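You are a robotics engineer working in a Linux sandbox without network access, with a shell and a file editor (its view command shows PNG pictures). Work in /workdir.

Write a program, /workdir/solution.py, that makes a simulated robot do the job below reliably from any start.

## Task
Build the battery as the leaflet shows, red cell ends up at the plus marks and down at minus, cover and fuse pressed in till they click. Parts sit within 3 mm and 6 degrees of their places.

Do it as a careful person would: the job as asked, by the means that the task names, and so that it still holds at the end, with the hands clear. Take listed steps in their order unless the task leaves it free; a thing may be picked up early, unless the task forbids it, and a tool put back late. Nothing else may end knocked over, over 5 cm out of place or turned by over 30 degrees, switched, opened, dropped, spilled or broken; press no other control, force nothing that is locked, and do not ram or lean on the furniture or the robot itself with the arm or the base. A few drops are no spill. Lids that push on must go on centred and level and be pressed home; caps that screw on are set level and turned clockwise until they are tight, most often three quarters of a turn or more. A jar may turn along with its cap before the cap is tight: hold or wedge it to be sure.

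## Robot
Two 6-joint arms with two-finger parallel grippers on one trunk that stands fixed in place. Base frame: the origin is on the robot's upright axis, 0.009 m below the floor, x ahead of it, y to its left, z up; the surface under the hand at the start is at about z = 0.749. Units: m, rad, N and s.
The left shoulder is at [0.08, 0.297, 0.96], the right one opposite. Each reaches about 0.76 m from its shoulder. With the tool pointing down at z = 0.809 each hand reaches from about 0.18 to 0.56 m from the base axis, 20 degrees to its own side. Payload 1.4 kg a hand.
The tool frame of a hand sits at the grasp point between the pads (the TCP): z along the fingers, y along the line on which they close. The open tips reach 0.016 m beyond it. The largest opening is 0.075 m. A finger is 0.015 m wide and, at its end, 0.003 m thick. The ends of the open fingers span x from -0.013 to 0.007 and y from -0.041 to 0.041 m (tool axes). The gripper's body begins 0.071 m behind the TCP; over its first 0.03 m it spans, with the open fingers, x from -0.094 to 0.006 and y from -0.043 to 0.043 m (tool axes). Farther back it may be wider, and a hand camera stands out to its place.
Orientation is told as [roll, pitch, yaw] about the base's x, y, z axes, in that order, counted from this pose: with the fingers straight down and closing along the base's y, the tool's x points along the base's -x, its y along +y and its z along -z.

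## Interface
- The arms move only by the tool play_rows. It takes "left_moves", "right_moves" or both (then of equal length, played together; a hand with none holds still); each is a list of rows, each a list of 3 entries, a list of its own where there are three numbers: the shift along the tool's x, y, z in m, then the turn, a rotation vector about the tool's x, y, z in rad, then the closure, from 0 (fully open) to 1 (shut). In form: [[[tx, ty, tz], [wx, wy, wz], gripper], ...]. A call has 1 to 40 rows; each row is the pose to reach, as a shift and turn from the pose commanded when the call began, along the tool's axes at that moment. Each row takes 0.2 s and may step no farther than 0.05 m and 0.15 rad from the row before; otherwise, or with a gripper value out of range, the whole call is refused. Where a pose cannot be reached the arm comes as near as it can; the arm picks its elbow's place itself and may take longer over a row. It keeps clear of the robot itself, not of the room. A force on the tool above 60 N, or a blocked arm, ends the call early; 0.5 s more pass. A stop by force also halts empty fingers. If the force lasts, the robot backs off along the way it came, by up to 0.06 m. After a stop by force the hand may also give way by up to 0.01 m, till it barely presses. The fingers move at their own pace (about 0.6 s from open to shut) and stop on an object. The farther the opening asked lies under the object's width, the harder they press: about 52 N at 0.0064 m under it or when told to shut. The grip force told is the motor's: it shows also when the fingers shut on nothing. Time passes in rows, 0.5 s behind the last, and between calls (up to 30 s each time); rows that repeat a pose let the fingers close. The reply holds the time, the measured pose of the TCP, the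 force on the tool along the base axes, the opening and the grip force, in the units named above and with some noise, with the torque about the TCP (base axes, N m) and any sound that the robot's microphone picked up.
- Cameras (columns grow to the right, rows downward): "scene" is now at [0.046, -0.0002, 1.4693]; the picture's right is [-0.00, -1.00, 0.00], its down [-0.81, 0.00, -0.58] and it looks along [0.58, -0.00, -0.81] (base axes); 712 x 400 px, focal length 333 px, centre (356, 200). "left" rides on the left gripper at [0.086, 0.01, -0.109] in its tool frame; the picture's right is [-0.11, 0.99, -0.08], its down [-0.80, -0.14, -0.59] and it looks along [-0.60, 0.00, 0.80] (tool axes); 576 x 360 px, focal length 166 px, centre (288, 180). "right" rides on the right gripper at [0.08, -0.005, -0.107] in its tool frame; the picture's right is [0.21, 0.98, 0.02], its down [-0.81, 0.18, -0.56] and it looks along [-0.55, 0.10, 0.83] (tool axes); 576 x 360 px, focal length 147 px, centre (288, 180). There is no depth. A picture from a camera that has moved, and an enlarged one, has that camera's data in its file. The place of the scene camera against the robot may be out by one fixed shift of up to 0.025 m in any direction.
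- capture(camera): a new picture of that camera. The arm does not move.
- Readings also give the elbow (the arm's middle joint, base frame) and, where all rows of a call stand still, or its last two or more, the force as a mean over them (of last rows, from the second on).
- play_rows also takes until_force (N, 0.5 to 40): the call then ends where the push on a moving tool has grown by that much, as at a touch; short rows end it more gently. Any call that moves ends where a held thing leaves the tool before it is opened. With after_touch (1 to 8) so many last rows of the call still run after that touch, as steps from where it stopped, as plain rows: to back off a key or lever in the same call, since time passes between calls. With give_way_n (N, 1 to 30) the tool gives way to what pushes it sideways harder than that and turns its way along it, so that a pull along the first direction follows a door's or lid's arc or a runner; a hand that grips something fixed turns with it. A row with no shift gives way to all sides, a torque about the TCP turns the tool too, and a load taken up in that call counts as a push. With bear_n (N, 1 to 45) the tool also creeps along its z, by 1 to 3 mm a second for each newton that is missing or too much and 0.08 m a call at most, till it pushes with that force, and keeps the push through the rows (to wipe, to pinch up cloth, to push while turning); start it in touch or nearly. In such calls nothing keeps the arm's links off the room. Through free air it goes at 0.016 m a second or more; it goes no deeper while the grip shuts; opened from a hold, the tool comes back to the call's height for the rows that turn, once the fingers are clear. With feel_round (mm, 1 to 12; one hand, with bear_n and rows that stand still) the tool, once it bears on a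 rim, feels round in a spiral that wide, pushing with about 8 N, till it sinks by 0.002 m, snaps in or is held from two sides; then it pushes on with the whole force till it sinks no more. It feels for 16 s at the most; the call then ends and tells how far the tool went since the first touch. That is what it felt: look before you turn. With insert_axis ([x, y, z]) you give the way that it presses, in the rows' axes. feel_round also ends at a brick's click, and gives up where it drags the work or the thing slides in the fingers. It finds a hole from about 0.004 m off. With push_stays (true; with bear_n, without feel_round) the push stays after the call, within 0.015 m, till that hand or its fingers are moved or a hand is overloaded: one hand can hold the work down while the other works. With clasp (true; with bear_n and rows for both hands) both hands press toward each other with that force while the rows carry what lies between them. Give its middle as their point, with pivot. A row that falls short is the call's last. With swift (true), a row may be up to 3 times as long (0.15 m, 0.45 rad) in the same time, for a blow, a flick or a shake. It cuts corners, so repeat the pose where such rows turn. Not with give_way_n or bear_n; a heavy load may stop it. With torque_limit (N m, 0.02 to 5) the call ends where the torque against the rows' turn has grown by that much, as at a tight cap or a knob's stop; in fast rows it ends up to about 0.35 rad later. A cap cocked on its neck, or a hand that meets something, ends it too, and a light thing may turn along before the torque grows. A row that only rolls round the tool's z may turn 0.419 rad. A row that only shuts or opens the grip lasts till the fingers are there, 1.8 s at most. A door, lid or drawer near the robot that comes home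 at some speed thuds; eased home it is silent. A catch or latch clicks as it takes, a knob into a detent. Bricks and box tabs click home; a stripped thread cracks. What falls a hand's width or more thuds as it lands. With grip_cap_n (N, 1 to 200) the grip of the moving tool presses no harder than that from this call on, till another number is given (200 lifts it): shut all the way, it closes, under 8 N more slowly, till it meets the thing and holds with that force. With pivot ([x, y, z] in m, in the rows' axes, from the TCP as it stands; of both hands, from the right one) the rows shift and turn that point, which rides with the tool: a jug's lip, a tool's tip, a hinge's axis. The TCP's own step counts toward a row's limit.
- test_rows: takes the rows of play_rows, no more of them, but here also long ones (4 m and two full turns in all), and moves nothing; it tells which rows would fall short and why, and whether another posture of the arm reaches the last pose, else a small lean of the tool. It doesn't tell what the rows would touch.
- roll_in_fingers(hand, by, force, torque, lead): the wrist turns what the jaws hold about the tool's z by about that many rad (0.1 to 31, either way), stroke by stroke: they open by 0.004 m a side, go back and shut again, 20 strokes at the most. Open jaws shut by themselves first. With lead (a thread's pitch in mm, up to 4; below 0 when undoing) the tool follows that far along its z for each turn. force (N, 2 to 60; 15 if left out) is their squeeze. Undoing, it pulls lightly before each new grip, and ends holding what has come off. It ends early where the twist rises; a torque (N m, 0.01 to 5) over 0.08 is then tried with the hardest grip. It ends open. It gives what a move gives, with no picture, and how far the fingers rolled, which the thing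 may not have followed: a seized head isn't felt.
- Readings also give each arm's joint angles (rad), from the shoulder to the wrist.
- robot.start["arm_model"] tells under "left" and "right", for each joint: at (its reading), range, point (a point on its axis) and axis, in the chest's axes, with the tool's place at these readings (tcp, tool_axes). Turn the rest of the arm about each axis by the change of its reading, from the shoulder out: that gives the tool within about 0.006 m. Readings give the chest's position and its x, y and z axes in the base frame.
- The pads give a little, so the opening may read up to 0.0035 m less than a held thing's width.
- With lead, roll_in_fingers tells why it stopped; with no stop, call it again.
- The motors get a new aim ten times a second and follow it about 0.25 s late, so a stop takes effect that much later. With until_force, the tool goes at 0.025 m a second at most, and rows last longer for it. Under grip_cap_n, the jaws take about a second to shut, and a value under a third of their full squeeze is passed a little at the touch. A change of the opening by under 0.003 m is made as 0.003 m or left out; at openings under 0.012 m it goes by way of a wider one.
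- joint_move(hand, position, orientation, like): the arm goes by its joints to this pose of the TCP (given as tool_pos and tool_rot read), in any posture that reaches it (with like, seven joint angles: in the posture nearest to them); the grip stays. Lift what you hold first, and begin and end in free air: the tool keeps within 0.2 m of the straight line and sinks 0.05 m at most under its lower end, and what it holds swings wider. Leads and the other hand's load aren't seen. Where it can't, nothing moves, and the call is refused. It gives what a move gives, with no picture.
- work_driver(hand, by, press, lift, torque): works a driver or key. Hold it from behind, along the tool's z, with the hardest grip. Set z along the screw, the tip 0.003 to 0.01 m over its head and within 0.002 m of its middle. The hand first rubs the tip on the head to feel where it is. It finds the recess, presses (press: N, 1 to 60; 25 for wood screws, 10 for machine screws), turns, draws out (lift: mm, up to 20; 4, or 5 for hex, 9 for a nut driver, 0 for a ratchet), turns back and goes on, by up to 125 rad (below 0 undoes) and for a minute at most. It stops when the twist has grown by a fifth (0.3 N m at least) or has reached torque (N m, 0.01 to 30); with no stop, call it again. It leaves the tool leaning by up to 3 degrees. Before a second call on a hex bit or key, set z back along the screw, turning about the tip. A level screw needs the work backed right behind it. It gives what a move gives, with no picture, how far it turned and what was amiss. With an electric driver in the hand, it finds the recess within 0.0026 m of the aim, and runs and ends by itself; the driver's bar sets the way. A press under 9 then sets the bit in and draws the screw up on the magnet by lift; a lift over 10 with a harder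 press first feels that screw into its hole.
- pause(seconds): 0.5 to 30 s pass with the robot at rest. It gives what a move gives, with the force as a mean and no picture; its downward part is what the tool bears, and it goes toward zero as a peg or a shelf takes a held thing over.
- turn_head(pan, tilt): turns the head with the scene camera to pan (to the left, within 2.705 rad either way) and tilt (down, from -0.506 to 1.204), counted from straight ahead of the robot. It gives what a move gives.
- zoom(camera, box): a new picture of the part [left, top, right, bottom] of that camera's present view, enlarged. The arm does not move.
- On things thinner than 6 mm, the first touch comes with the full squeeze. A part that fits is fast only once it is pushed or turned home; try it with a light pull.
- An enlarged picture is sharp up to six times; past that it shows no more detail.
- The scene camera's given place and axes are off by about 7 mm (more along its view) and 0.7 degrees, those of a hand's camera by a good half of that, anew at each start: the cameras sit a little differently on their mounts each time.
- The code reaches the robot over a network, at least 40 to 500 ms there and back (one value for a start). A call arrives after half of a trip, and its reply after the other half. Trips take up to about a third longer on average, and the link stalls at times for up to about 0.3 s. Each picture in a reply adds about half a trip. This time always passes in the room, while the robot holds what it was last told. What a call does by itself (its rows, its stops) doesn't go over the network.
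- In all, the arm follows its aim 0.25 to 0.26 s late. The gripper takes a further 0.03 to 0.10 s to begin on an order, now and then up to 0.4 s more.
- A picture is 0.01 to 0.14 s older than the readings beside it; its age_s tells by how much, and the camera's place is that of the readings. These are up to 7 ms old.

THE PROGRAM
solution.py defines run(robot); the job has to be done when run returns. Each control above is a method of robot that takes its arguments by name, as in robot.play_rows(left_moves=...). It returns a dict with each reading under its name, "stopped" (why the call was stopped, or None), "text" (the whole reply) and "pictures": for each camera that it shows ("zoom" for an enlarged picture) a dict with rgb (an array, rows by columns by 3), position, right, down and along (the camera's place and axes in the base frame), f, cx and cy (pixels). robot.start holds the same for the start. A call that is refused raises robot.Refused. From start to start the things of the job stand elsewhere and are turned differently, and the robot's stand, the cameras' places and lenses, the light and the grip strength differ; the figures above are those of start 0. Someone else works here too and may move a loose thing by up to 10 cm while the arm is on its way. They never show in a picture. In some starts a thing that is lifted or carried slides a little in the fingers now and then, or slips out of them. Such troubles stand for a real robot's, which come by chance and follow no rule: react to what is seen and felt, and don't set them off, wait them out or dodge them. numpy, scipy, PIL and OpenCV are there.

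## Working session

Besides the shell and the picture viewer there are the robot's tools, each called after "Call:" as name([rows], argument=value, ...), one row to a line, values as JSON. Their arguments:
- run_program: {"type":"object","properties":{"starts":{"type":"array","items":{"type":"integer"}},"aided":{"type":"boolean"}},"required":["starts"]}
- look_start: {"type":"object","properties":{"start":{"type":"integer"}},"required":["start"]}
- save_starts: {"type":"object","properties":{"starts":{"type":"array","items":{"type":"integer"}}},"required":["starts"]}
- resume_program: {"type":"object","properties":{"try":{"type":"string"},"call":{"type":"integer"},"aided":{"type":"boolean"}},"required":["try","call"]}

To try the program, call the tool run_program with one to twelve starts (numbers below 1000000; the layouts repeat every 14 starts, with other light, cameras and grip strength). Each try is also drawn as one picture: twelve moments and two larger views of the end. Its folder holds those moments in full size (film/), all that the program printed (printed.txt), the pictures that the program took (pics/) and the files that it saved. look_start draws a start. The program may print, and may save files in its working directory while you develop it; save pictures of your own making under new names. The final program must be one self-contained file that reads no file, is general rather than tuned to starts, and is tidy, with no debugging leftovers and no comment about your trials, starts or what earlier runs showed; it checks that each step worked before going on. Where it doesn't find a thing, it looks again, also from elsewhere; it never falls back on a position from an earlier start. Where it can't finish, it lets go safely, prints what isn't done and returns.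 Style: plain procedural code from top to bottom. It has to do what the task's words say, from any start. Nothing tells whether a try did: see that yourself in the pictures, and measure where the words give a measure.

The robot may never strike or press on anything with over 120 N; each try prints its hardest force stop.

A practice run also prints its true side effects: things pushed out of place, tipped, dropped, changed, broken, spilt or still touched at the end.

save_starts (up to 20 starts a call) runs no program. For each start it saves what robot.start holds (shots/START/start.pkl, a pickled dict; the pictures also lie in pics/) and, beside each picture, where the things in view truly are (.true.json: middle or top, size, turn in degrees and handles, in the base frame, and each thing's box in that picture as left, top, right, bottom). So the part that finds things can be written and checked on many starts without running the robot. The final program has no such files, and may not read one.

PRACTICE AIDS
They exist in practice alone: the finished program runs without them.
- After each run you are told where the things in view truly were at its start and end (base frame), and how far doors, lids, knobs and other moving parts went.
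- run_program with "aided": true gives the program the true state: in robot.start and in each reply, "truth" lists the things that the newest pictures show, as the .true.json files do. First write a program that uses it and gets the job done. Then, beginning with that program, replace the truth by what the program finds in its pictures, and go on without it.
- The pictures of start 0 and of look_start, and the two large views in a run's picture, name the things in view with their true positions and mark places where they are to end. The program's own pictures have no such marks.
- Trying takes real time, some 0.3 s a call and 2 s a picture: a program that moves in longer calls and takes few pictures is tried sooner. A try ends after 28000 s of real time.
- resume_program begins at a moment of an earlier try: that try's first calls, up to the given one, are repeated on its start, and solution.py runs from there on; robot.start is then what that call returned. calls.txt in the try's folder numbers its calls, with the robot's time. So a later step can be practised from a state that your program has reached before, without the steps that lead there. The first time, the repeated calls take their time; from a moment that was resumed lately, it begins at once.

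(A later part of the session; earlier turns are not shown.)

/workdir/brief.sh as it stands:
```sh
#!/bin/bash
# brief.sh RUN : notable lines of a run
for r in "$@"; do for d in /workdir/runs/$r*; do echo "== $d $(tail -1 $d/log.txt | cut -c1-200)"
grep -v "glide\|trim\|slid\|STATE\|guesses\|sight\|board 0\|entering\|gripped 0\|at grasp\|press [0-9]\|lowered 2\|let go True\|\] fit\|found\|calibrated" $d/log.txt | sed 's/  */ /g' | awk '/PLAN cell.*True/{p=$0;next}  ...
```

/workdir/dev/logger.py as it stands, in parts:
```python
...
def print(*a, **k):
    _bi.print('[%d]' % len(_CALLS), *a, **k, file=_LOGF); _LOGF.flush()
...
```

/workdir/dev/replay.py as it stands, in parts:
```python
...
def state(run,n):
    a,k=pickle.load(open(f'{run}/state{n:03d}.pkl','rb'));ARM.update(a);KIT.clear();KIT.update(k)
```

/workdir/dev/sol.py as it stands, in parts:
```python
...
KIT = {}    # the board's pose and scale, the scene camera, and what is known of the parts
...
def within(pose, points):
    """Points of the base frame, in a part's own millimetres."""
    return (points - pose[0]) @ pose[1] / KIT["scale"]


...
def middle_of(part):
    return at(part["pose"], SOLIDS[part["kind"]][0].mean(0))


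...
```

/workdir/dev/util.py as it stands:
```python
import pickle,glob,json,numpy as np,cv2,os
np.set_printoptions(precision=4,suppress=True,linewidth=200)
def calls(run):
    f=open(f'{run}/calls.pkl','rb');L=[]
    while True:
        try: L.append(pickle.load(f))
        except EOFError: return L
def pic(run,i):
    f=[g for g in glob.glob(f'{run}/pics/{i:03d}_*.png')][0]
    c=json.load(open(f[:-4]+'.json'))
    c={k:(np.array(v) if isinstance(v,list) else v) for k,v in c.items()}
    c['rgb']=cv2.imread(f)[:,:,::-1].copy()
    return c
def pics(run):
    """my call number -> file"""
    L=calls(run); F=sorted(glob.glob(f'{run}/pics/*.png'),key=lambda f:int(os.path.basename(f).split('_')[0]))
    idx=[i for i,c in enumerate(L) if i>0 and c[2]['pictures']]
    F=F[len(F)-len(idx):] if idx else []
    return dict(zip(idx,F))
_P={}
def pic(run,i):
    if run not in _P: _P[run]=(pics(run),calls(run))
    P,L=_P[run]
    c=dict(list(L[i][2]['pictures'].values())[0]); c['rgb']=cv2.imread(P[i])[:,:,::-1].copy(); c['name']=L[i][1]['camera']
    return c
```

Call:
run_program(starts=[130,126,131,135,136,137,138,139])

```text
start 130: the program ran to its end; ended at 1302 s after 761 calls; force stops 0; side effects: none; picture: runs/036_start130/film.png
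truly, at the start (base frame, m): battery cell middle [0.441, 0.034, 0.783], turned -91.0 degrees; battery cell middle [0.442, 0.149, 0.783], turned 138.0 degrees; battery cell middle [0.426, 0.224, 0.783], turned -42.0 degrees; battery cell middle [0.456, 0.266, 0.783], turned 61.0 degrees; battery cell middle [0.488, 0.039, 0.783], turned 176.0 degrees; battery cell middle [0.487, 0.177, 0.783], turned 145.0 degrees; battery cell middle [0.466, 0.214, 0.783], turned -11.0 degrees; battery cell middle [0.537, 0.102, 0.783], turned 132.0 degrees; battery cell middle [0.535, 0.154, 0.783], turned -78.0 degrees; battery cell middle [0.532, 0.205, 0.783], turned 164.0 degrees; cell spacer middle [0.538, -0.198, 0.767], turned 84.0 degrees; contact board middle [0.623, -0.186, 0.764], turned 102.0 degrees; battery cover middle [0.648, 0.176, 0.777], turned 11.0 degrees; blade fuse middle [0.412, -0.178, 0.747], turned -87.0 degrees; battery base middle [0.564, 0.0, 0.763], turned -87.0 degrees; blue t-shirt middle [0.515, 0.491, 0.769], its own corners (two of the hem, then the upper outer ends) [[0.438, 0.481, 0.739], [0.509, 0.494, 0.739], [0.57, 0.392, 0.739], [0.458, 0.564, 0.739]], the middle of its top edge [0.601, 0.471, 0.743], 20% lying open
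truly, at the end (base frame, m): battery cell middle [0.555, 0.038, 0.787], turned -72.0 degrees; battery cell middle [0.558, -0.03, 0.787], turned -38.0 degrees; battery cell middle [0.559, -0.053, 0.787], turned 65.0 degrees; battery cell middle [0.58, -0.029, 0.787], turned 177.0 degrees; battery cell middle [0.58, -0.006, 0.787], turned 89.0 degrees; battery cell middle [0.557, -0.008, 0.787], turned -22.0 degrees; battery cell middle [0.578, 0.016, 0.787], turned 137.0 degrees; cell spacer middle [0.568, -0.007, 0.823], turned 93.0 degrees; contact board middle [0.568, -0.007, 0.83], turned -87.0 degrees; battery cover middle [0.568, -0.007, 0.808], turned 92.0 degrees; blade fuse middle [0.568, -0.007, 0.851], turned 92.0 degrees; blue t-shirt middle [0.515, 0.491, 0.769], its own corners (two of the hem, then the upper outer ends) [[0.438, 0.481, 0.739], [0.509, 0.494, 0.739], [0.57, 0.392, 0.739], [0.458, 0.564, 0.739]], the middle of its top edge [0.601, 0.471, 0.743], 20% lying open; folded blue t-shirt middle [0.549, -0.474, 0.789], turned -87.0 degrees; folded blue t-shirt middle [0.55, -0.473, 0.768], turned -86.0 degrees; folded blue t-shirt middle [0.554, -0.48, 0.747], turned -89.0 degrees
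real s 1694 cpu 115

start 126: the program ran to its end; ended at 1124 s after 702 calls; force stops 0; side effects: none; picture: runs/036_start126/film.png
truly, at the start (base frame, m): battery cell middle [0.455, 0.061, 0.795], turned -118.0 degrees; battery cell middle [0.459, 0.144, 0.795], turned 114.0 degrees; battery cell middle [0.44, 0.176, 0.795], turned 150.0 degrees; battery cell middle [0.445, 0.28, 0.795], turned -72.0 degrees; battery cell middle [0.497, 0.063, 0.795], turned 76.0 degrees; battery cell middle [0.485, 0.19, 0.795], turned 96.0 degrees; battery cell middle [0.496, 0.226, 0.795], turned -162.0 degrees; battery cell middle [0.558, 0.103, 0.795], turned 46.0 degrees; battery cell middle [0.53, 0.146, 0.795], turned -35.0 degrees; battery cell middle [0.579, 0.21, 0.795], turned -20.0 degrees; cell spacer middle [0.608, -0.187, 0.779], turned 86.0 degrees; contact board middle [0.688, -0.174, 0.776], turned 103.0 degrees; battery cover middle [0.673, 0.205, 0.802], turned 95.0 degrees; blade fuse middle [0.501, -0.153, 0.764], turned -149.0 degrees; folded blue t-shirt middle [0.614, -0.471, 0.801], turned -83.0 degrees; folded blue t-shirt middle [0.615, -0.47, 0.78], turned -82.0 degrees
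truly, at the end (base frame, m): battery cell middle [0.583, 0.04, 0.8], turned -95.0 degrees; battery cell middle [0.591, -0.028, 0.8], turned 111.0 degrees; battery cell middle [0.589, -0.005, 0.8], turned -72.0 degrees; battery cell middle [0.614, -0.025, 0.8], turned 53.0 degrees; battery cell middle [0.586, 0.017, 0.8], turned 88.0 degrees; battery cell middle [0.594, -0.051, 0.8], turned -5.0 degrees; battery cell middle [0.612, -0.003, 0.8], turned -95.0 degrees; battery cell middle [0.608, 0.02, 0.8], turned -42.0 degrees; cell spacer middle [0.6, -0.004, 0.835], turned 97.0 degrees; contact board middle [0.6, -0.004, 0.842], turned -83.0 degrees; battery cover middle [0.6, -0.004, 0.821], turned 97.0 degrees; blade fuse middle [0.6, -0.004, 0.864], turned 95.0 degrees; blue t-shirt middle [0.507, 0.489, 0.781], its own corners (two of the hem, then the upper outer ends) [[0.431, 0.472, 0.751], [0.501, 0.491, 0.751], [0.57, 0.395, 0.75], [0.444, 0.557, 0.75]], the middle of its top edge [0.594, 0.475, 0.754], 20% lying open; folded blue t-shirt middle [0.614, -0.471, 0.801], turned -83.0 degrees; folded blue t-shirt middle [0.615, -0.47, 0.78], turned -82.0 degrees; folded blue t-shirt middle [0.62, -0.477, 0.759], turned -85.0 degrees
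real s 1471 cpu 108

start 131: the program ran to its end; ended at 1115 s after 650 calls; force stops 0; side effects: none; picture: runs/036_start131/film.png
truly, at the start (base frame, m): battery cell middle [0.429, 0.009, 0.78], turned 83.0 degrees; battery cell middle [0.44, 0.082, 0.78], turned -64.0 degrees; battery cell middle [0.436, 0.133, 0.78], turned -143.0 degrees; battery cell middle [0.413, 0.173, 0.78], turned -73.0 degrees; battery cell middle [0.488, 0.059, 0.78], turned 146.0 degrees; battery cell middle [0.484, 0.111, 0.78], turned -34.0 degrees; battery cell middle [0.48, 0.162, 0.78], turned 14.0 degrees; battery cell middle [0.536, 0.037, 0.78], turned -11.0 degrees; battery cell middle [0.527, 0.117, 0.78], turned 50.0 degrees; battery cell middle [0.588, 0.095, 0.78], turned -177.0 degrees; cell spacer middle [0.559, -0.251, 0.764], turned -86.0 degrees; contact board middle [0.663, -0.247, 0.76], turned 127.0 degrees; battery cover middle [0.646, 0.14, 0.786], turned -72.0 degrees; blade fuse middle [0.45, -0.309, 0.749], turned -17.0 degrees; blue t-shirt middle [0.503, 0.425, 0.765], its own corners (two of the hem, then the upper outer ends) [[0.426, 0.413, 0.735], [0.497, 0.428, 0.735], [0.561, 0.328, 0.735], [0.444, 0.497, 0.735]], the middle of its top edge [0.589, 0.407, 0.739], 20% lying open; folded blue t-shirt middle [0.564, -0.538, 0.786], turned -86.0 degrees
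truly, at the end (base frame, m): battery cell middle [0.587, -0.049, 0.784], turned 58.0 degrees; battery cell middle [0.588, -0.071, 0.784], turned -30.0 degrees; battery cell middle [0.567, -0.096, 0.784], turned 176.0 degrees; battery cell middle [0.569, -0.118, 0.784], turned -165.0 degrees; battery cell middle [0.59, -0.094, 0.784], turned 87.0 degrees; battery cell middle [0.564, -0.05, 0.784], turned -61.0 degrees; battery cell middle [0.566, -0.073, 0.784], turned -10.0 degrees; battery cell middle [0.591, -0.117, 0.784], turned -7.0 degrees; battery cell middle [0.563, -0.028, 0.784], turned 173.0 degrees; cell spacer middle [0.577, -0.072, 0.819], turned -86.0 degrees; contact board middle [0.577, -0.073, 0.826], turned -86.0 degrees; battery cover middle [0.577, -0.072, 0.805], turned -86.0 degrees; blade fuse middle [0.577, -0.072, 0.848], turned 94.0 degrees; blue t-shirt middle [0.503, 0.425, 0.765], its own corners (two of the hem, then the upper outer ends) [[0.426, 0.413, 0.735], [0.497, 0.428, 0.735], [0.561, 0.328, 0.735], [0.444, 0.497, 0.735]], the middle of its top edge [0.589, 0.407, 0.739], 20% lying open; folded blue t-shirt middle [0.564, -0.538, 0.786], turned -86.0 degrees; folded blue t-shirt middle [0.565, -0.537, 0.765], turned -85.0 degrees
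real s 1415 cpu 84

start 135: the program ran to its end; ended at 1080 s after 683 calls; force stops 0; side effects: none; picture: runs/036_start135/film.png
truly, at the start (base frame, m): battery cell middle [0.428, -0.014, 0.791], turned 145.0 degrees; battery cell middle [0.429, 0.058, 0.791], turned -160.0 degrees; battery cell middle [0.445, 0.157, 0.791], turned -125.0 degrees; battery cell middle [0.432, 0.189, 0.791], turned 80.0 degrees; battery cell middle [0.485, 0.048, 0.791], turned 112.0 degrees; battery cell middle [0.468, 0.096, 0.791], turned -22.0 degrees; battery cell middle [0.486, 0.171, 0.791], turned -93.0 degrees; battery cell middle [0.505, 0.01, 0.791], turned 50.0 degrees; battery cell middle [0.534, 0.068, 0.791], turned 111.0 degrees; battery cell middle [0.547, 0.097, 0.791], turned -2.0 degrees; cell spacer middle [0.497, -0.271, 0.775], turned 83.0 degrees; contact board middle [0.599, -0.293, 0.771], turned 129.0 degrees; battery cover middle [0.643, 0.032, 0.785], turned 101.0 degrees; blade fuse middle [0.398, -0.336, 0.76], turned 143.0 degrees; folded blue t-shirt middle [0.449, -0.554, 0.797], turned -96.0 degrees; folded blue t-shirt middle [0.45, -0.553, 0.776], turned -95.0 degrees
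truly, at the end (base frame, m): battery cell middle [0.556, -0.075, 0.795], turned 122.0 degrees; battery cell middle [0.558, -0.053, 0.795], turned -140.0 degrees; battery cell middle [0.533, -0.072, 0.795], turned -146.0 degrees; battery cell middle [0.525, -0.14, 0.795], turned 104.0 degrees; battery cell middle [0.548, -0.143, 0.795], turned 3.0 degrees; battery cell middle [0.536, -0.05, 0.795], turned -129.0 degrees; battery cell middle [0.553, -0.097, 0.795], turned 90.0 degrees; battery cell middle [0.528, -0.118, 0.795], turned 106.0 degrees; battery cell middle [0.531, -0.095, 0.795], turned -22.0 degrees; cell spacer middle [0.542, -0.097, 0.83], turned 83.0 degrees; contact board middle [0.542, -0.097, 0.837], turned -96.0 degrees; battery cover middle [0.542, -0.096, 0.816], turned 83.0 degrees; blade fuse middle [0.542, -0.097, 0.859], turned 83.0 degrees; folded blue t-shirt middle [0.449, -0.554, 0.797], turned -96.0 degrees; folded blue t-shirt middle [0.45, -0.553, 0.776], turned -95.0 degrees; folded blue t-shirt middle [0.453, -0.561, 0.755], turned -98.0 degrees
real s 1362 cpu 108

start 136: the program ran to its end; ended at 1045 s after 677 calls; force stops 0; side effects: none; picture: runs/036_start136/film.png
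truly, at the start (base frame, m): battery cell middle [0.383, 0.028, 0.791], turned 6.0 degrees; battery cell middle [0.401, 0.058, 0.791], turned -117.0 degrees; battery cell middle [0.393, 0.136, 0.791], turned -128.0 degrees; battery cell middle [0.414, 0.25, 0.778], turned -144.0 degrees; battery cell middle [0.46, 0.002, 0.791], turned -16.0 degrees; battery cell middle [0.447, 0.085, 0.791], turned -168.0 degrees; battery cell middle [0.446, 0.137, 0.791], turned 66.0 degrees; battery cell middle [0.495, 0.009, 0.791], turned -114.0 degrees; battery cell middle [0.494, 0.06, 0.791], turned 118.0 degrees; battery cell middle [0.538, 0.131, 0.791], turned -10.0 degrees; cell spacer middle [0.486, -0.303, 0.773], turned 76.0 degrees; contact board middle [0.596, -0.278, 0.771], turned -89.0 degrees; battery cover middle [0.606, 0.085, 0.797], turned 106.0 degrees; blade fuse middle [0.422, -0.229, 0.76], turned 70.0 degrees; battery base middle [0.52, -0.094, 0.771], turned -89.0 degrees; battery kit board middle [0.52, -0.099, 0.769], turned -89.0 degrees
truly, at the end (base frame, m): battery cell middle [0.536, -0.082, 0.795], turned -24.0 degrees; battery cell middle [0.536, -0.059, 0.795], turned -73.0 degrees; battery cell middle [0.514, -0.128, 0.795], turned -173.0 degrees; battery cell middle [0.514, -0.105, 0.795], turned -144.0 degrees; battery cell middle [0.514, -0.06, 0.795], turned -2.0 degrees; battery cell middle [0.536, -0.105, 0.795], turned -139.0 degrees; battery cell middle [0.537, -0.127, 0.795], turned 8.0 degrees; battery cell middle [0.537, -0.15, 0.795], turned 147.0 degrees; battery cell middle [0.514, -0.15, 0.795], turned -9.0 degrees; cell spacer middle [0.525, -0.105, 0.83], turned 90.0 degrees; contact board middle [0.525, -0.105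, 0.837], turned -90.0 degrees; battery cover middle [0.525, -0.105, 0.816], turned 91.0 degrees; blade fuse middle [0.525, -0.104, 0.859], turned 90.0 degrees; blue t-shirt middle [0.483, 0.398, 0.776], its own corners (two of the hem, then the upper outer ends) [[0.405, 0.39, 0.746], [0.477, 0.401, 0.746], [0.536, 0.298, 0.746], [0.428, 0.473, 0.746]], the middle of its top edge [0.568, 0.376, 0.75], 20% lying open; folded blue t-shirt middle [0.493, -0.567, 0.797], turned -89.0 degrees; folded blue t-shirt middle [0.494, -0.567, 0.776], turned -88.0 degrees
real s 1458 cpu 90

start 137: the program ran to its end; ended at 1037 s after 677 calls; force stops 0; side effects: none; picture: runs/036_start137/film.png
truly, at the start (base frame, m): battery cell middle [0.438, -0.004, 0.791], turned -62.0 degrees; battery cell middle [0.437, 0.048, 0.791], turned -130.0 degrees; battery cell middle [0.437, 0.099, 0.791], turned -163.0 degrees; battery cell middle [0.436, 0.151, 0.791], turned -166.0 degrees; battery cell middle [0.467, -0.114, 0.791], turned -79.0 degrees; battery cell middle [0.483, 0.074, 0.791], turned 164.0 degrees; battery cell middle [0.483, 0.126, 0.791], turned 6.0 degrees; battery cell middle [0.531, -0.003, 0.791], turned -60.0 degrees; battery cell middle [0.53, 0.049, 0.791], turned -143.0 degrees; battery cell middle [0.552, 0.093, 0.791], turned 118.0 degrees; cell spacer middle [0.513, -0.294, 0.775], turned -85.0 degrees; contact board middle [0.606, -0.295, 0.771], turned 103.0 degrees; battery cover middle [0.622, 0.088, 0.785], turned -87.0 degrees; blade fuse middle [0.427, -0.194, 0.76], turned -59.0 degrees; folded blue t-shirt middle [0.526, -0.579, 0.797], turned -89.0 degrees; folded blue t-shirt middle [0.527, -0.578, 0.776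], turned -88.0 degrees
truly, at the end (base frame, m): battery cell middle [0.571, -0.135, 0.795], turned -91.0 degrees; battery cell middle [0.571, -0.112, 0.795], turned -100.0 degrees; battery cell middle [0.572, -0.158, 0.795], turned -133.0 degrees; battery cell middle [0.548, -0.113, 0.795], turned 165.0 degrees; battery cell middle [0.571, -0.09, 0.795], turned -77.0 degrees; battery cell middle [0.548, -0.09, 0.795], turned 149.0 degrees; battery cell middle [0.548, -0.067, 0.795], turned -7.0 degrees; battery cell middle [0.571, -0.067, 0.795], turned 0.0 degrees; battery cell middle [0.549, -0.135, 0.795], turned -171.0 degrees; battery cell middle [0.549, -0.158, 0.795], turned 88.0 degrees; cell spacer middle [0.56, -0.113, 0.831], turned 91.0 degrees; contact board middle [0.559, -0.113, 0.837], turned -89.0 degrees; battery cover middle [0.56, -0.112, 0.816], turned -89.0 degrees; blade fuse middle [0.56, -0.113, 0.859], turned 90.0 degrees; blue t-shirt middle [0.52, 0.387, 0.777], its own corners (two of the hem, then the upper outer ends) [[0.443, 0.379, 0.747], [0.515, 0.39, 0.747], [0.573, 0.287, 0.746], [0.466, 0.461, 0.746]], the middle of its top edge [0.606, 0.364, 0.751], 20% lying open; folded blue t-shirt middle [0.526, -0.579, 0.797], turned -89.0 degrees
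real s 1452 cpu 96

start 138: the program ran to its end; ended at 818 s after 525 calls; force stops 0; side effects: none; picture: runs/036_start138/film.png
truly, at the start (base frame, m): battery cell middle [0.436, -0.081, 0.787], turned -120.0 degrees; battery cell middle [0.434, -0.013, 0.787], turned 128.0 degrees; battery cell middle [0.451, 0.056, 0.787], turned -139.0 degrees; battery cell middle [0.446, 0.15, 0.787], turned -172.0 degrees; battery cell middle [0.473, -0.064, 0.787], turned 148.0 degrees; battery cell middle [0.487, 0.053, 0.787], turned 127.0 degrees; battery cell middle [0.493, 0.101, 0.787], turned 83.0 degrees; battery cell middle [0.516, -0.068, 0.787], turned -119.0 degrees; battery cell middle [0.538, -0.003, 0.787], turned -161.0 degrees; battery cell middle [0.573, 0.047, 0.787], turned -104.0 degrees; cell spacer middle [0.588, -0.355, 0.771], turned -111.0 degrees; contact board middle [0.5, -0.336, 0.767], turned -100.0 degrees; battery cover middle [0.631, 0.001, 0.793], turned 82.0 degrees; blade fuse middle [0.401, -0.251, 0.756], turned -150.0 degrees; folded blue t-shirt middle [0.468, -0.624, 0.793], turned -95.0 degrees; folded blue t-shirt middle [0.469, -0.624, 0.772], turned -94.0 degrees
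truly, at the end (base frame, m): battery cell middle [0.536, -0.21, 0.791], turned -141.0 degrees; battery cell middle [0.566, -0.123, 0.791], turned 153.0 degrees; battery cell middle [0.542, -0.143, 0.791], turned -175.0 degrees; battery cell middle [0.54, -0.166, 0.791], turned 150.0 degrees; battery cell middle [0.564, -0.146, 0.791], turned 172.0 degrees; battery cell middle [0.559, -0.212, 0.791], turned -178.0 degrees; battery cell middle [0.56, -0.19, 0.791], turned 93.0 degrees; battery cell middle [0.562, -0.168, 0.791], turned -79.0 degrees; battery cell middle [0.494, -0.001, 0.763], turned 57.0 degrees; battery cell middle [0.544, -0.121, 0.791], turned -127.0 degrees; cell spacer middle [0.593, -0.359, 0.771], turned -111.0 degrees; contact board middle [0.505, -0.34, 0.767], turned -100.0 degrees; battery cover middle [0.637, -0.004, 0.793], turned 81.0 degrees; blade fuse middle [0.406, -0.255, 0.756], turned -151.0 degrees; folded blue t-shirt middle [0.468, -0.624, 0.793], turned -95.0 degrees; folded blue t-shirt middle [0.469, -0.624, 0.772], turned -94.0 degrees
real s 1056 cpu 153

start 139: the program ran to its end; ended at 1442 s after 736 calls; force stops 0; side effects: none; picture: runs/036_start139/film.png
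truly, at the start (base frame, m): battery cell middle [0.366, 0.05, 0.755], turned -90.0 degrees; battery cell middle [0.43, 0.094, 0.791], turned 126.0 degrees; battery cell middle [0.446, 0.164, 0.791], turned -47.0 degrees; battery cell middle [0.482, 0.247, 0.791], turned 4.0 degrees; battery cell middle [0.443, 0.037, 0.791], turned 35.0 degrees; battery cell middle [0.49, 0.137, 0.791], turned 61.0 degrees; battery cell middle [0.492, 0.187, 0.791], turned 105.0 degrees; battery cell middle [0.52, 0.037, 0.791], turned -6.0 degrees; battery cell middle [0.534, 0.11, 0.791], turned -148.0 degrees; battery cell middle [0.536, 0.16, 0.791], turned 3.0 degrees; cell spacer middle [0.523, -0.197, 0.774], turned 70.0 degrees; contact board middle [0.615, -0.225, 0.772], turned 88.0 degrees; battery cover middle [0.626, 0.14, 0.785], turned 4.0 degrees; blade fuse middle [0.437, -0.257, 0.761], turned -73.0 degrees; folded blue t-shirt middle [0.498, -0.512, 0.798], turned -92.0 degrees; folded blue t-shirt middle [0.499, -0.512, 0.777], turned -91.0 degrees
truly, at the end (base frame, m): battery cell middle [0.546, -0.096, 0.795], turned 178.0 degrees; battery cell middle [0.572, -0.008, 0.795], turned 139.0 degrees; battery cell middle [0.547, -0.073, 0.795], turned -64.0 degrees; battery cell middle [0.55, -0.008, 0.795], turned -30.0 degrees; battery cell middle [0.571, -0.03, 0.795], turned 12.0 degrees; battery cell middle [0.549, -0.029, 0.795], turned 43.0 degrees; battery cell middle [0.569, -0.075, 0.795], turned 72.0 degrees; battery cell middle [0.568, -0.096, 0.795], turned 166.0 degrees; battery cell middle [0.548, -0.051, 0.795], turned -14.0 degrees; cell spacer middle [0.559, -0.052, 0.83], turned 87.0 degrees; contact board middle [0.558, -0.052,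 0.836], turned 87.0 degrees; battery cover middle [0.559, -0.052, 0.815], turned -93.0 degrees; blade fuse middle [0.559, -0.052, 0.857], turned 86.0 degrees; folded blue t-shirt middle [0.498, -0.512, 0.798], turned -92.0 degrees; folded blue t-shirt middle [0.499, -0.512, 0.777], turned -91.0 degrees; folded blue t-shirt middle [0.503, -0.519, 0.756], turned -93.0 degrees
real s 1904 cpu 113
```

```bash
cd /workdir; ./brief.sh 036 | grep -v "wedging\|TEXT heard"
```

```text
== /workdir/runs/036_start126 [702] The battery is built.
[69] BOARD [-0.4 0.9 0. ] [0. 0. 0.1]
[194] PLAN cell left 2.6 True 0 34 0.019 [-42. 150. 32.] [11. -0. 37.]
[220] lowered 1 [ 2.7 -2.1 -22.9] 0
[221] lowered 0 [ 1.9 -2.6 -22.3] 0
[222] The cell did not go in.
[442] PLAN spacer right 3.1 True 0 2 0.049 [ -7. -179. 7.] [ 0. 0. 61.]
[474] SEATED spacer [-0.2 0.1 0.4] [-0.1 -0. ]
[477] PLAN contact board right 3.2 True 0 9 0.017 [ 74. -177. 2.] [ 0. 0. 72.]
[506] SEATED contact board [-0.3 0.9 -0.3] [1.4 0.1]
[509] PLAN cover left 3.1 True 0 3 0.055 [101. 188. -0.] [ 0. 0. 18.]
[541] SEATED cover [-0.5 0.2 1.2] [ 0.4 -0.1]
[556] pressed 45 1 -1.0
[563] SEATED cover [-0.5 0.4 0.1] [ 0.3 -0.1]
[566] PLAN fuse left 7.4 True 0.004 8 0.019 [-102. -142. 2.] [ 0. 4. 89.]
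[569] The fuse is not where it was.
[575] PLAN fuse left 8.4 True 0.004 8 0.019 [-102. -142. 2.] [ 0. 4. 89.]
[578] The fuse is not where it was.
[584] PLAN fuse left 8.0 False 0 11 0.019 [-102. -142. 2.] [-100. -105. 2.]
[605] PLAN fuse right 5.5 True 0.0052 0 0.019 [-100. -104. 2.] [ 0. 4. 89.]
[649] wedged True [0.7 1.9 3.9] [ -2.7 -18.9]
[657] SEATED fuse [-0.6 1.5 4. ] [ -1. -17.8]
[670] pressed 45 1 -1.0
[677] SEATED fuse [-0.5 -0.2 0.3] [1.1 0.1]
[702] BOARD [ 6. -1.6 0. ] [ 0. 0. -0.1]
[702] The battery is built.
== /workdir/runs/036_start130 [761] The battery is built.
[48] PLAN fuse right 3.3 False 0 28 0.019 [-155. -160. 7.] [ -95. -240. 19.]
[88] BOARD [1.7 2.2 0. ] [ 0. 0. -0.2]
[146] lost fuse [ -98. -237. 6.]
[384] PLAN cell left 3.4 True 0.013 23 0.018 [-21. 155. 32.] [-11. 22. 37.]
[405] lowered 1 [ -2.2 1.7 -23.4] 0.013
[406] lowered 0 [ -2.4 1.2 -22.6] 0.013
[407] The cell did not go in.
[442] PLAN cell left 3.5 True 0.013 23 0.018 [-123. 228. 32.] [-11. -22. 37.]
[464] lowered 1 [ -0. 1.2 -21.1] 0.013
[465] lowered 0 [ -0.8 0.5 -20.1] 0.013
[466] The cell did not go in.
[506] PLAN spacer right 3.0 True 0 2 0.048 [ -32. -187. 3.] [ 0. 0. 61.]
[533] SEATED spacer [-0.6 0.2 0.5] [ 0.1 -0.1]
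[536] PLAN contact board right 3.2 True 0 9 0.016 [ 54. -180. 0.] [ 0. 0. 72.]
[564] SEATED contact board [-1. -0.1 0.2] [1.5 0.2]
[567] PLAN cover right 8.8 True 0 22 0.027 [ 83. 210. 26.] [ 0. 0. 18.]
[601] SEATED cover [-0.6 -0.1 1.4] [0.3 0. ]
[615] pressed 40 1 -1.0
[622] SEATED cover [-0.4 0.2 0.2] [0.2 0. ]
[625] PLAN fuse right 14.0 False 0 27 0.019 [ -99. -238. 19.] [ -95. -240. 19.]
[646] PLAN fuse right 10.7 False 0 7 0.019 [ -95. -239. 19.] [-103. -43. 2.]
[667] PLAN fuse right 5.8 True 0.0052 1 0.019 [-105. -42. 2.] [ 0. 3. 89.]
[709] wedged True [-1. 1.8 3.8] [ 2.1 -17.2]
[717] SEATED fuse [-0.2 2.2 3.5] [ -0.4 -18.7]
[731] pressed 45 1 -1.0
[738] SEATED fuse [-0.5 -0.4 0.6] [ 1.3 -0.1]
[761] BOARD [ 2.3 -0.8 -0. ] [0. 0. 0.4]
[761] The battery is built.
== /workdir/runs/036_start131 [650] The battery is built.
[68] BOARD [-2.8 0.9 0. ] [0. 0. 0.]
[423] PLAN spacer right 3.2 True 0 2 0.048 [ -19. -176. 4.] [ 0. 0. 62.]
[453] SEATED spacer [-0.5 0.6 0.5] [-0.3 -0.1]
[456] PLAN contact board right 2.7 True 0 9 0.016 [ 80. -177. 10.] [ 0. 0. 72.]
[487] SEATED contact board [-0.8 0.5 -0. ] [ 1.7 -0.1]
[490] PLAN cover left 3.1 True 0 4 0.055 [ 91. 198. -0.] [ 0. 0. 18.]
[520] SEATED cover [-0. 0.6 1.3] [ 0.3 -0. ]
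[531] pressed 30 1 -1.0
[538] SEATED cover [-0.1 1. 0. ] [ 0.4 -0.1]
[541] PLAN fuse right 8.6 False 0 2 0.019 [-125. -214. 2.] [-101. -109. 2.]
[561] PLAN fuse right 5.5 True 0.0052 0 0.019 [-105. -109. 2.] [ 0. 4. 89.]
[593] wedged True [-0.4 3.1 5. ] [ 0.2 -17.2]
[601] SEATED fuse [-0.2 -0.5 2.9] [ 1.4 -6.9]
[613] pressed 40 1 -1.0
[620] SEATED fuse [-0.3 0.2 0.2] [0.9 0.2]
[650] BOARD [ 9.3 -2.7 0. ] [0. 0. 0.]
[650] The battery is built.
== /workdir/runs/036_start135 [683] The battery is built.
[67] BOARD [-2.5 1.9 0. ] [0. 0. 0.]
[316] PLAN cell left 4.0 True 0.013 5 0.019 [-133. 260. 32.] [-11. -44. 37.]
[342] lowered 1 [ -4.1 2.9 -23.5] 0.013
[343] lowered 0 [ -4.7 1.6 -23.1] 0.013
[344] The cell did not go in.
[436] PLAN spacer right 3.0 True 0 2 0.048 [ -19. -175. 6.] [ 0. 0. 62.]
[464] SEATED spacer [-0.1 0.2 0.4] [ 0.1 -0. ]
[467] PLAN contact board right 2.6 True 0 9 0.016 [ 79. -185. 10.] [ 0. 0. 72.]
[497] SEATED contact board [-0.1 -0.1 0.1] [1.7 0.3]
[500] PLAN cover right 14.6 False 0 38 0.072 [ 49. 122. 26.] [ 58. 160. 27.]
[511] The cover was not gripped.
[518] PLAN cover right 15.2 False 0 27 0.072 [ 49. 122. 26.] [-100. -127. 27.]
[539] lost cover [-98. -92. 25.]
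[541] PLAN cover right 6.2 True 0 22 0.027 [ -96. -127. 26.] [ 0. 0. 18.]
[571] SEATED cover [-0.3 0.3 1.3] [0.4 0. ]
[584] pressed 40 1 -1.0
[591] SEATED cover [-0.6 0.1 0.2] [0.3 0.1]
[594] PLAN fuse right 5.6 True 0.0052 1 0.019 [-112. -258. 2.] [ 0. 4. 89.]
[629] wedged True [-0.2 2. 3.6] [ -0.9 -16.4]
[637] SEATED fuse [-0.5 1.9 3.7] [ 1.6 -18.1]
[654] pressed 50 1 -1.0
[661] SEATED fuse [-0.4 -0.4 0.5] [1.8 0.1]
[683] BOARD [ 4.3 -2.9 0. ] [0. 0. 0.]
[683] The battery is built.
== /workdir/runs/036_start136 [677] The battery is built.
[66] BOARD [-3.4 4.3 -0. ] [0. 0. 0.1]
[157] PLAN cell right 2.4 True 0 33 0.019 [-111. 155. 32.] [11. 44. 37.]
[183] lowered 1 [ -1.2 -1.9 -23.6] 0
[184] lowered 0 [ -1.3 -2.3 -22.9] 0
[185] The cell did not go in.
[230] PLAN cell left 2.9 True 0 35 0.019 [-21. 155. 32.] [11. -0. 37.]
[233] The cell is not where it was.
[269] PLAN cell right 2.8 True 0 34 0.019 [-21. 155. 32.] [ 11. -44. 37.]
[292] lowered 1 [-0.5 -0.3 -7.8] 0
[293] lowered 0 [ 0.1 -0.8 -7.3] 0
[332] PLAN cell left 4.1 True 0.013 5 0.019 [ 42. 336. 20.] [-11. 0. 37.]
[355] lowered 1 [ -0.2 -2.7 -15.2] 0.013
[456] PLAN spacer right 3.0 True 0 2 0.048 [ -37. -198. 5.] [ 0. 0. 61.]
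[482] SEATED spacer [-0.2 0.7 0.5] [-0. -0.1]
[485] PLAN contact board right 3.0 True 0 9 0.016 [ 75. -178. 1.] [ 0. 0. 72.]
[515] SEATED contact board [-0.8 0.4 0.2] [ 1.3 -0. ]
[518] PLAN cover left 3.2 True 0 4 0.054 [ 86. 177. -0.] [ 0. 0. 18.]
[549] SEATED cover [-0.8 1.1 1.4] [ 0.2 -0.1]
[565] pressed 55 1 -1.0
[572] SEATED cover [-0.8 1.1 0.1] [ 0.3 -0.1]
[575] PLAN fuse right 5.5 True 0.0052 0 0.019 [-107. -120. 2.] [-0. 4. 89.]
[617] wedged True [-0.1 1.6 4.5] [ 1.3 -17.3]
[625] SEATED fuse [-0.6 1.1 4.9] [ 2.7 -17.7]
[643] pressed 50 1 -1.0
[650] SEATED fuse [-0.4 0.3 0.5] [ 1.5 -0.1]
[677] BOARD [ 4.4 -5.8 0. ] [ 0. 0. -0.4]
[677] The battery is built.
== /workdir/runs/036_start137 [677] The battery is built.
[68] BOARD [-0.8 1.1 0. ] [ 0. 0. -0.2]
[412] PLAN spacer right 3.2 True 0 2 0.048 [ -44. -176. 8.] [ 0. 0. 62.]
[439] SEATED spacer [-0.5 -0.1 0.5] [ 0.1 -0. ]
[442] PLAN contact board right 2.9 True 0 9 0.016 [ 51. -182. 1.] [ 0. 0. 72.]
[468] lowered 1 [-1.1 -1.1 -7.9] 0
[469] lowered 0 [-1. -1.3 -7.6] 0
[470] The contact board did not go in.
[498] SEATED contact board [-1. -0.4 0.2] [1.6 0.1]
[501] PLAN cover right 8.7 False 0 15 0.027 [106. 195. 26.] [ -90. -115. 0.]
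[522] PLAN cover right 2.8 True 0 2 0.054 [ -91. -116. -0.] [ 0. 0. 18.]
[551] SEATED cover [-0.6 0.3 1.3] [ 0.2 -0. ]
[563] pressed 30 1 -1.0
[570] SEATED cover [-0.6 0.4 0.2] [ 0.2 -0. ]
[573] PLAN fuse right 11.7 False 0 19 0.019 [-117. -74. 2.] [-103. -115. 2.]
[594] PLAN fuse right 5.7 True 0.0052 0 0.019 [-104. -118. 2.] [-0. 4. 89.]
[624] wedged True [-0. 2. 4.] [ -1.2 -16. ]
[632] SEATED fuse [-0.7 1.6 4.3] [ 1.4 -19.8]
[647] pressed 50 1 -1.0
[654] SEATED fuse [-0.5 -0.3 0.5] [ 1.5 -0.1]
[677] BOARD [ 4.2 -1.2 0. ] [0. 0. 0.1]
[677] The battery is built.
== /workdir/runs/036_start138 [525] Not done: 1 x cell to be built in; 1 x spacer to be built in; 1 x contact board to be built in; 1 x cover to be built in; 1 x fuse to be built in.
[67] BOARD [-0.1 3.6 0. ] [ 0. 0. -0.5]
[95] lost cell [-114. 69. 32.]
[131] lost cell [-38. 89. 9.]
[167] lost cell [ 11. 208. 9.]
[236] PLAN cell right 2.8 True 0 34 0.018 [-21. 155. 32.] [ 11. -44. 37.]
[245] TEXT stopped in row 7 (right hand): the held thing left the tool; the commanded pose is now the measured one
[245] A move was stopped: stopped in row 7 (right hand): the held thing left the tool; the commanded pose is now the measured one
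[247] let go False 0.0
[254] The cell is not in its seat.
[257] lost cell [ 12. -41. 37.]
[381] PLAN cell right 3.4 True 0.013 3 0.018 [-115. 70. 32.] [-11. -44. 37.]
[407] lowered 1 [ -0. -1.1 -16.5] 0.013
[408] lowered 0 [ -0. -1.6 -14.6] 0.013
[525] BOARD [ 3.7 -4.1 0. ] [ 0. 0. -0.1]
[525] Not done: 1 x cell to be built in; 1 x spacer to be built in; 1 x contact board to be built in; 1 x cover to be built in; 1 
== /workdir/runs/036_start139 [736] The battery is built.
[48] PLAN cell left 3.1 False 0 42 0.018 [-186. 90. -3.] [-103. -30. 9.]
[87] BOARD [-2. 4. 0.] [ 0. 0. -0.5]
[115] lost cell [-103. -33. 9.]
[117] PLAN cell left 2.2 True 0 14 0.018 [-110. 80. 32.] [11. 22. 37.]
[120] The cell is not where it was.
[231] PLAN cell right 2.6 True 0 34 0.018 [-33. 82. 32.] [11. -0. 37.]
[257] lowered 1 [ 2.5 -1.7 -17. ] 0
[258] lowered 0 [ 2.8 -1.9 -14.5] 0
[365] PLAN cell left 7.1 False 0 41 0.018 [-94. -24. 9.] [-103. -30. 9.]
[479] PLAN spacer right 2.7 True 0 2 0.047 [ -22. -150. 7.] [ 0. 0. 61.]
[507] SEATED spacer [0. 0.5 0.4] [-0.1 -0.1]
[510] PLAN contact board right 2.7 True 0 9 0.016 [ 73. -176. 4.] [ 0. 0. 72.]
[542] SEATED contact board [-0.4 0.1 0.2] [1.6 0. ]
[545] PLAN cover right 8.8 False 0 15 0.026 [ 64. 227. 26.] [-100. -92. 0.]
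[565] PLAN cover right 2.7 True 0 3 0.053 [-100. -91. -0.] [ 0. 0. 18.]
[593] SEATED cover [-0.2 0.4 1.4] [0.1 0.1]
[604] pressed 35 1 -1.0
[611] SEATED cover [-0.4 0.7 0.3] [ 0.2 -0. ]
[614] PLAN fuse right 12.2 False 0 16 0.019 [ -96. -211. 2.] [ -95. -253. 2.]
[634] PLAN fuse right 5.7 True 0.0052 0 0.019 [ -97. -254. 2.] [ 0. 4. 89.]
[676] wedged True [-0.4 1.9 3.8] [ 3.1 -15.9]
[684] SEATED fuse [-0.6 1.6 4. ] [ 3.6 -17.9]
[699] pressed 45 1 -1.0
[706] SEATED fuse [-0.4 0.2 0.7] [ 1.5 -0.1]
[736] BOARD [ 8.8 -5.4 0. ] [ 0. 0. -0.4]
[736] The battery is built.
```

```bash
cd /workdir && cp -r src dev/src_c9a; grep "found\|lost\|STATE\|PLAN" runs/036_start138/log.txt | sed 's/  */ /g' | cut -c1-110; cat dev/replay.py
```

```text
[9] found spacer [ 60. -185. 11.] [0. 0.01 1. ] 182 0 0.27
[9] found contact board [ -26. -175. 5.] [0. 0. 1.] 224 8 0.18
[9] found cell [-21. 155. 32.] [ 0. -0. -1.] 55 7 0.41
[9] found cell [-75. 252. 32.] [-0. 0.01 1. ] 71 19 0.36
[9] found cell [-37. 89. 32.] [-0. -0. -1.] 77 14 0.29
[9] found cell [-76. 205. 32.] [ 0. -0. -1.] 72 19 0.36
[9] found cell [-111. 205. 32.] [ 0. -0. -1.] 56 6 0.34
[9] found cell [ 8. 207. 32.] [-0. 0. 1.] 77 9 0.35
[9] found cell [-125. 295. 32.] [-0. 0. 1.] 86 5 0.25
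[9] found cell [-115. 69. 32.] [-0. 0. 1.] 67 23 0.28
[9] found cell [-122. 136. 32.] [-0. 0. -1.] 87 3 0.27
[9] found cell [-80. 90. 32.] [ 0. -0. 1.] 60 31 0.24
[43] STATE start
[48] found cover [ 68. 167. 35.] [ 0. -0. 1.] 401 58 1.32
[48] found fuse [-135. -97. 2.] [-0.5 0.87 0. ] 134 8 0.25
[92] STATE 0
[95] lost cell [-114. 69. 32.]
[97] found cell [-38. 89. 9.] [-1. 0.08 0. ] 20 10 0.19
[97] PLAN cell right 2.4 True 0 13 0.018 [-80. 89. 32.] [11. 22. 37.]
[128] STATE 1
[131] lost cell [-38. 89. 9.]
[133] found cell [ 11. 208. 9.] [-1. -0.07 0. ] 21 11 0.12
[133] PLAN cell right 2.6 True 0 14 0.018 [-74. 252. 32.] [ 11. -22. 37.]
[164] STATE 2
[167] lost cell [ 11. 208. 9.]
[169] PLAN cell right 2.4 True 0 33 0.018 [-122. 136. 32.] [11. 44. 37.]
[196] STATE 3
[201] PLAN cell right 3.1 True 0.006 34 0.018 [-37. 89. 32.] [11. -0. 37.]
[231] STATE 4
[236] PLAN cell right 2.8 True 0 34 0.018 [-21. 155. 32.] [ 11. -44. 37.]
[254] STATE 4
[257] lost cell [ 12. -41. 37.]
[259] found cell [-70. 157. 9.] [ 0.83 -0.55 -0. ] 63 14 0.35
[259] PLAN cell right 3.2 True 0.006 33 0.018 [-76. 205. 32.] [ 11. -44. 37.]
[290] STATE 5
[295] PLAN cell left 3.6 True 0.013 4 0.018 [ 9. 207. 32.] [-11. 44. 37.]
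[321] STATE 6
[326] PLAN cell right 3.7 True 0.013 5 0.018 [-123. 296. 32.] [-11. 0. 37.]
[353] STATE 7
[373] found cell [-111. 205. 32.] [ 0. 0. -1.] 57 5 0.27
[380] found cell [-115. 70. 32.] [0.01 0. 1. ] 84 6 0.39
[381] PLAN cell right 3.4 True 0.013 3 0.018 [-115. 70. 32.] [-11. -44. 37.]
[415] STATE 8
[418] PLAN cell right 3.5 True 0.013 24 0.018 [-111. 205. 32.] [-11. 22. 37.]
[449] STATE 9
[467] found cell [-70. 156. 9.] [ 0.83 -0.55 -0. ] 61 16 0.34
[467] STATE 9
[485] found cell [-70. 156. 9.] [ 0.83 -0.56 -0. ] 59 17 0.34
[485] STATE 9
[503] found cell [-70. 156. 9.] [ 0.83 -0.55 -0. ] 59 17 0.34
[503] STATE built
import sys; sys.path.insert(0,'/workdir/dev')
from util import *
import sol
from sol import *
class Fake:
    def __init__(s,run): s.start=calls(run)[0][2]
def show(view,outlines,name='a.png',sc=2,hits=None):
    im=cv2.resize(view['image'][:,:,::-1].clip(0,255).astype(np.uint8),None,fx=sc,fy=sc,interpolation=cv2.INTER_CUBIC)
    for k,p in enumerate(project(view,outlines[:,:3])):
        if np.abs(p).max()<5000: cv2.circle(im,tuple(((p*sc-.5)*16).astype(int)),16,(0,255,255) if hits is None or hits[k] else (255,0,255),-1,cv2.LINE_AA,4)
    if name: cv2.imwrite(name,im)
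    return im
def truth(run,upto=10**9):
    T={}
    for c in calls(run)[:upto]:
        t=c[2].get('truth',[])
        if isinstance(t,dict): t=t.get('things',sum([v['things'] if isinstance(v,dict) else v for v in t.values()],[]))
        for x in t: T.setdefault((x['name'],tuple(np.round(x['centre'],2))),x)
    return list(T.values())
def true_board(run):
    b=[t for t in truth(run) if t['name']=='battery kit board'][0]
    s=b['size'][0]/.6
    return np.array([b['centre'][0],b['centre'][1],b['foot_top_z'][0]+.012*s]),s,b['yaw']+90
def begin(run):
    L=calls(run); set_up(Fake(run))
    KIT.update(scale=0.001,f=L[0][2]['pictures']['scene']['f'])
    KIT['camera']=camera_pose(pic(run,5))
    keep=sol.look; sol.look=lambda r,c,p: as_view(pic(run,6),'scene')
    find_board(None); sol.look=keep
    return L
RUNS=[f'runs/010_start{i}' for i in (0,1,2,3,5,7,8,9,10,11,12,13)]
def draw_parts(v,parts,sc=1):
    O=[]
    for p in parts:
        o=placed(part_outline(p,within(p['pose'],v['pose'][0])),p['pose']);O.append(o[~hidden(v['pose'][0],o[:,:3],solids_of(parts))])
    return show(v,np.vstack(O),None,sc)
def case(run,n):
    who,a,k,part,V=pickle.load(open(f'{run}/case{n:03d}.pkl','rb'));ARM.update(a);KIT.clear();KIT.update(k)
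    for i,v in enumerate(V): v['image']=cv2.GaussianBlur(pic(run,n-len(V)+1+i)['rgb'].astype(np.float32),(0,0),.8)
    for v in V:
        if v['camera'] in ARM and 'stoop' in KIT: v['pose']=hand_camera(v['camera'],true_pose(v['camera'],v['q']))
    return who,part,V
def serve(V):
    it=iter(V); sol.look_at=lambda *a: next(it)
_CALLS=[]
exec("def dev_fit"+open('/workdir/dev/logger.py').read().split("def dev_fit")[1].split("def dev_save")[0].replace("'fit%03d%s.jpg' % (len(_CALLS), tag)","'/workdir/a.png'").replace(", [1, 95]",""))
sol.dev_fit=dev_fit
def state(run,n):
    a,k=pickle.load(open(f'{run}/state{n:03d}.pkl','rb'));ARM.update(a);KIT.clear();KIT.update(k)
```

View /workdir/runs/036_start138/film.png

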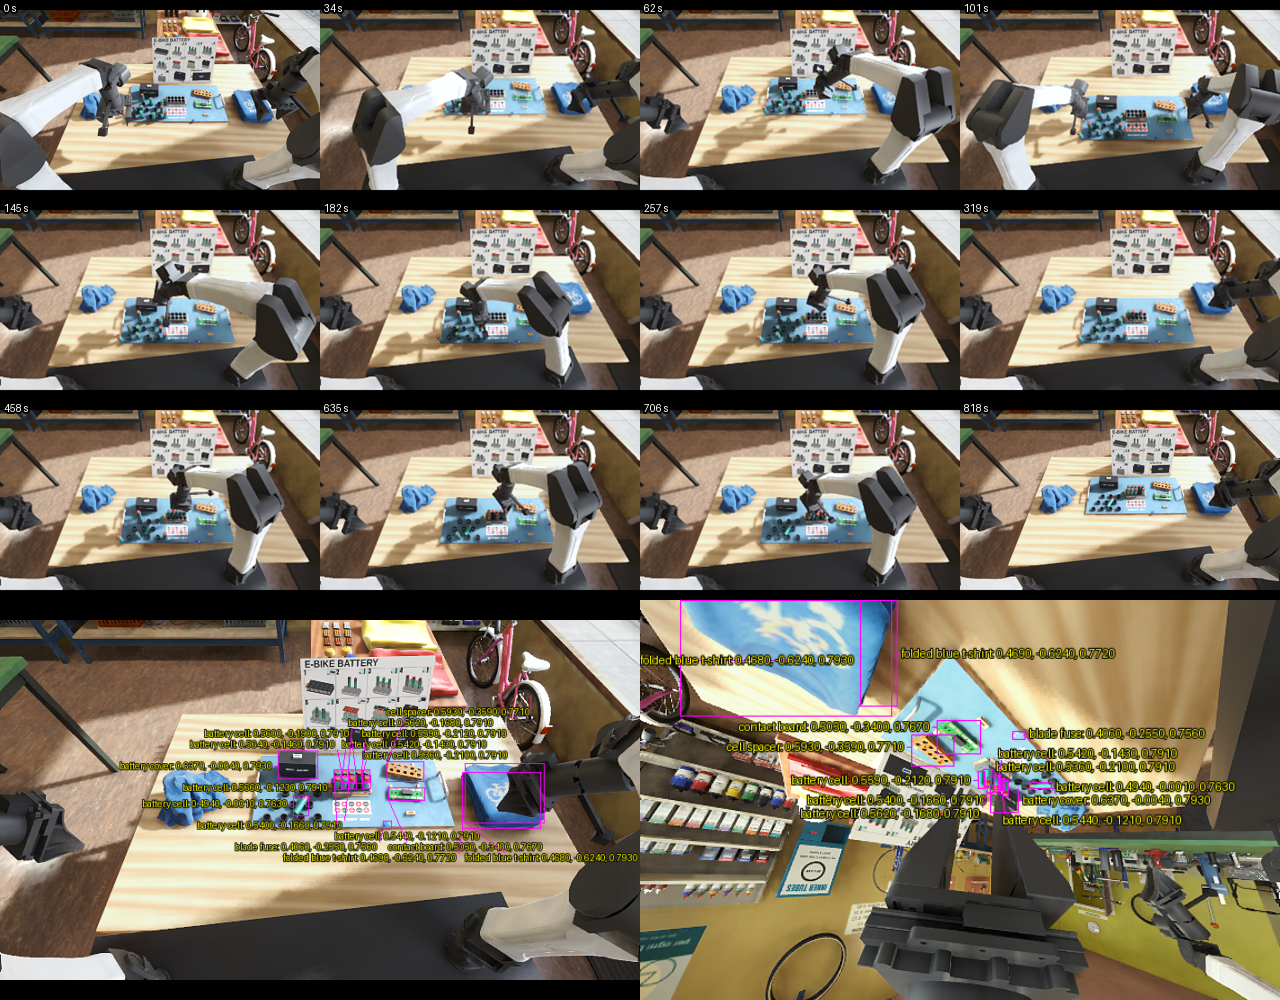

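```bash
cd /workdir && sed -n 450,470p runs/036_start138/calls.txt | cut -c1-100; cat > dev/x.py <<'F'
from replay import *
run='runs/036_start138'
state(run,467)
ims=[]
for n in (451,454):
    p=pic(run,n); ims.append(cv2.resize(p['rgb'][:,:,::-1],(900,520)))
cv2.imwrite('a.png',np.vstack(ims))
for p in KIT['loose']: print(p['kind'],within(KIT['board'],middle_of(p)).round(1),p['pose'][1][:,2].round(2))
print(KIT['scale'],KIT['board'][0])
F
python3 dev/x.py
```

```text
450 713.6 s zoom
451 713.7 s zoom
452 713.9 s zoom
453 723.5 s play_rows
454 723.6 s zoom
455 727.2 s play_rows
456 727.3 s zoom
457 727.5 s zoom
458 727.6 s zoom
459 727.8 s zoom
460 728.0 s zoom
461 728.2 s zoom
462 728.4 s zoom
463 728.5 s zoom
464 728.7 s zoom
465 728.8 s zoom
466 729.1 s zoom
467 729.2 s zoom
468 736.4 s zoom
469 736.5 s zoom
470 736.7 s zoom
spacer [  60.1 -185.2   11.1] [0.   0.01 1.  ]
contact board [ -26.4 -176.     3.7] [-0.01  0.02  1.  ]
cover [ 69.5 166.6  34.6] [-0. -0.  1.]
fuse [-134.8  -97.2    2.3] [-0.48  0.88  0.  ]
cell [-70.1 156.3   8.7] [ 0.83 -0.55 -0.  ]
0.001014623346514382 [ 0.3791 -0.1435  0.7548]
```

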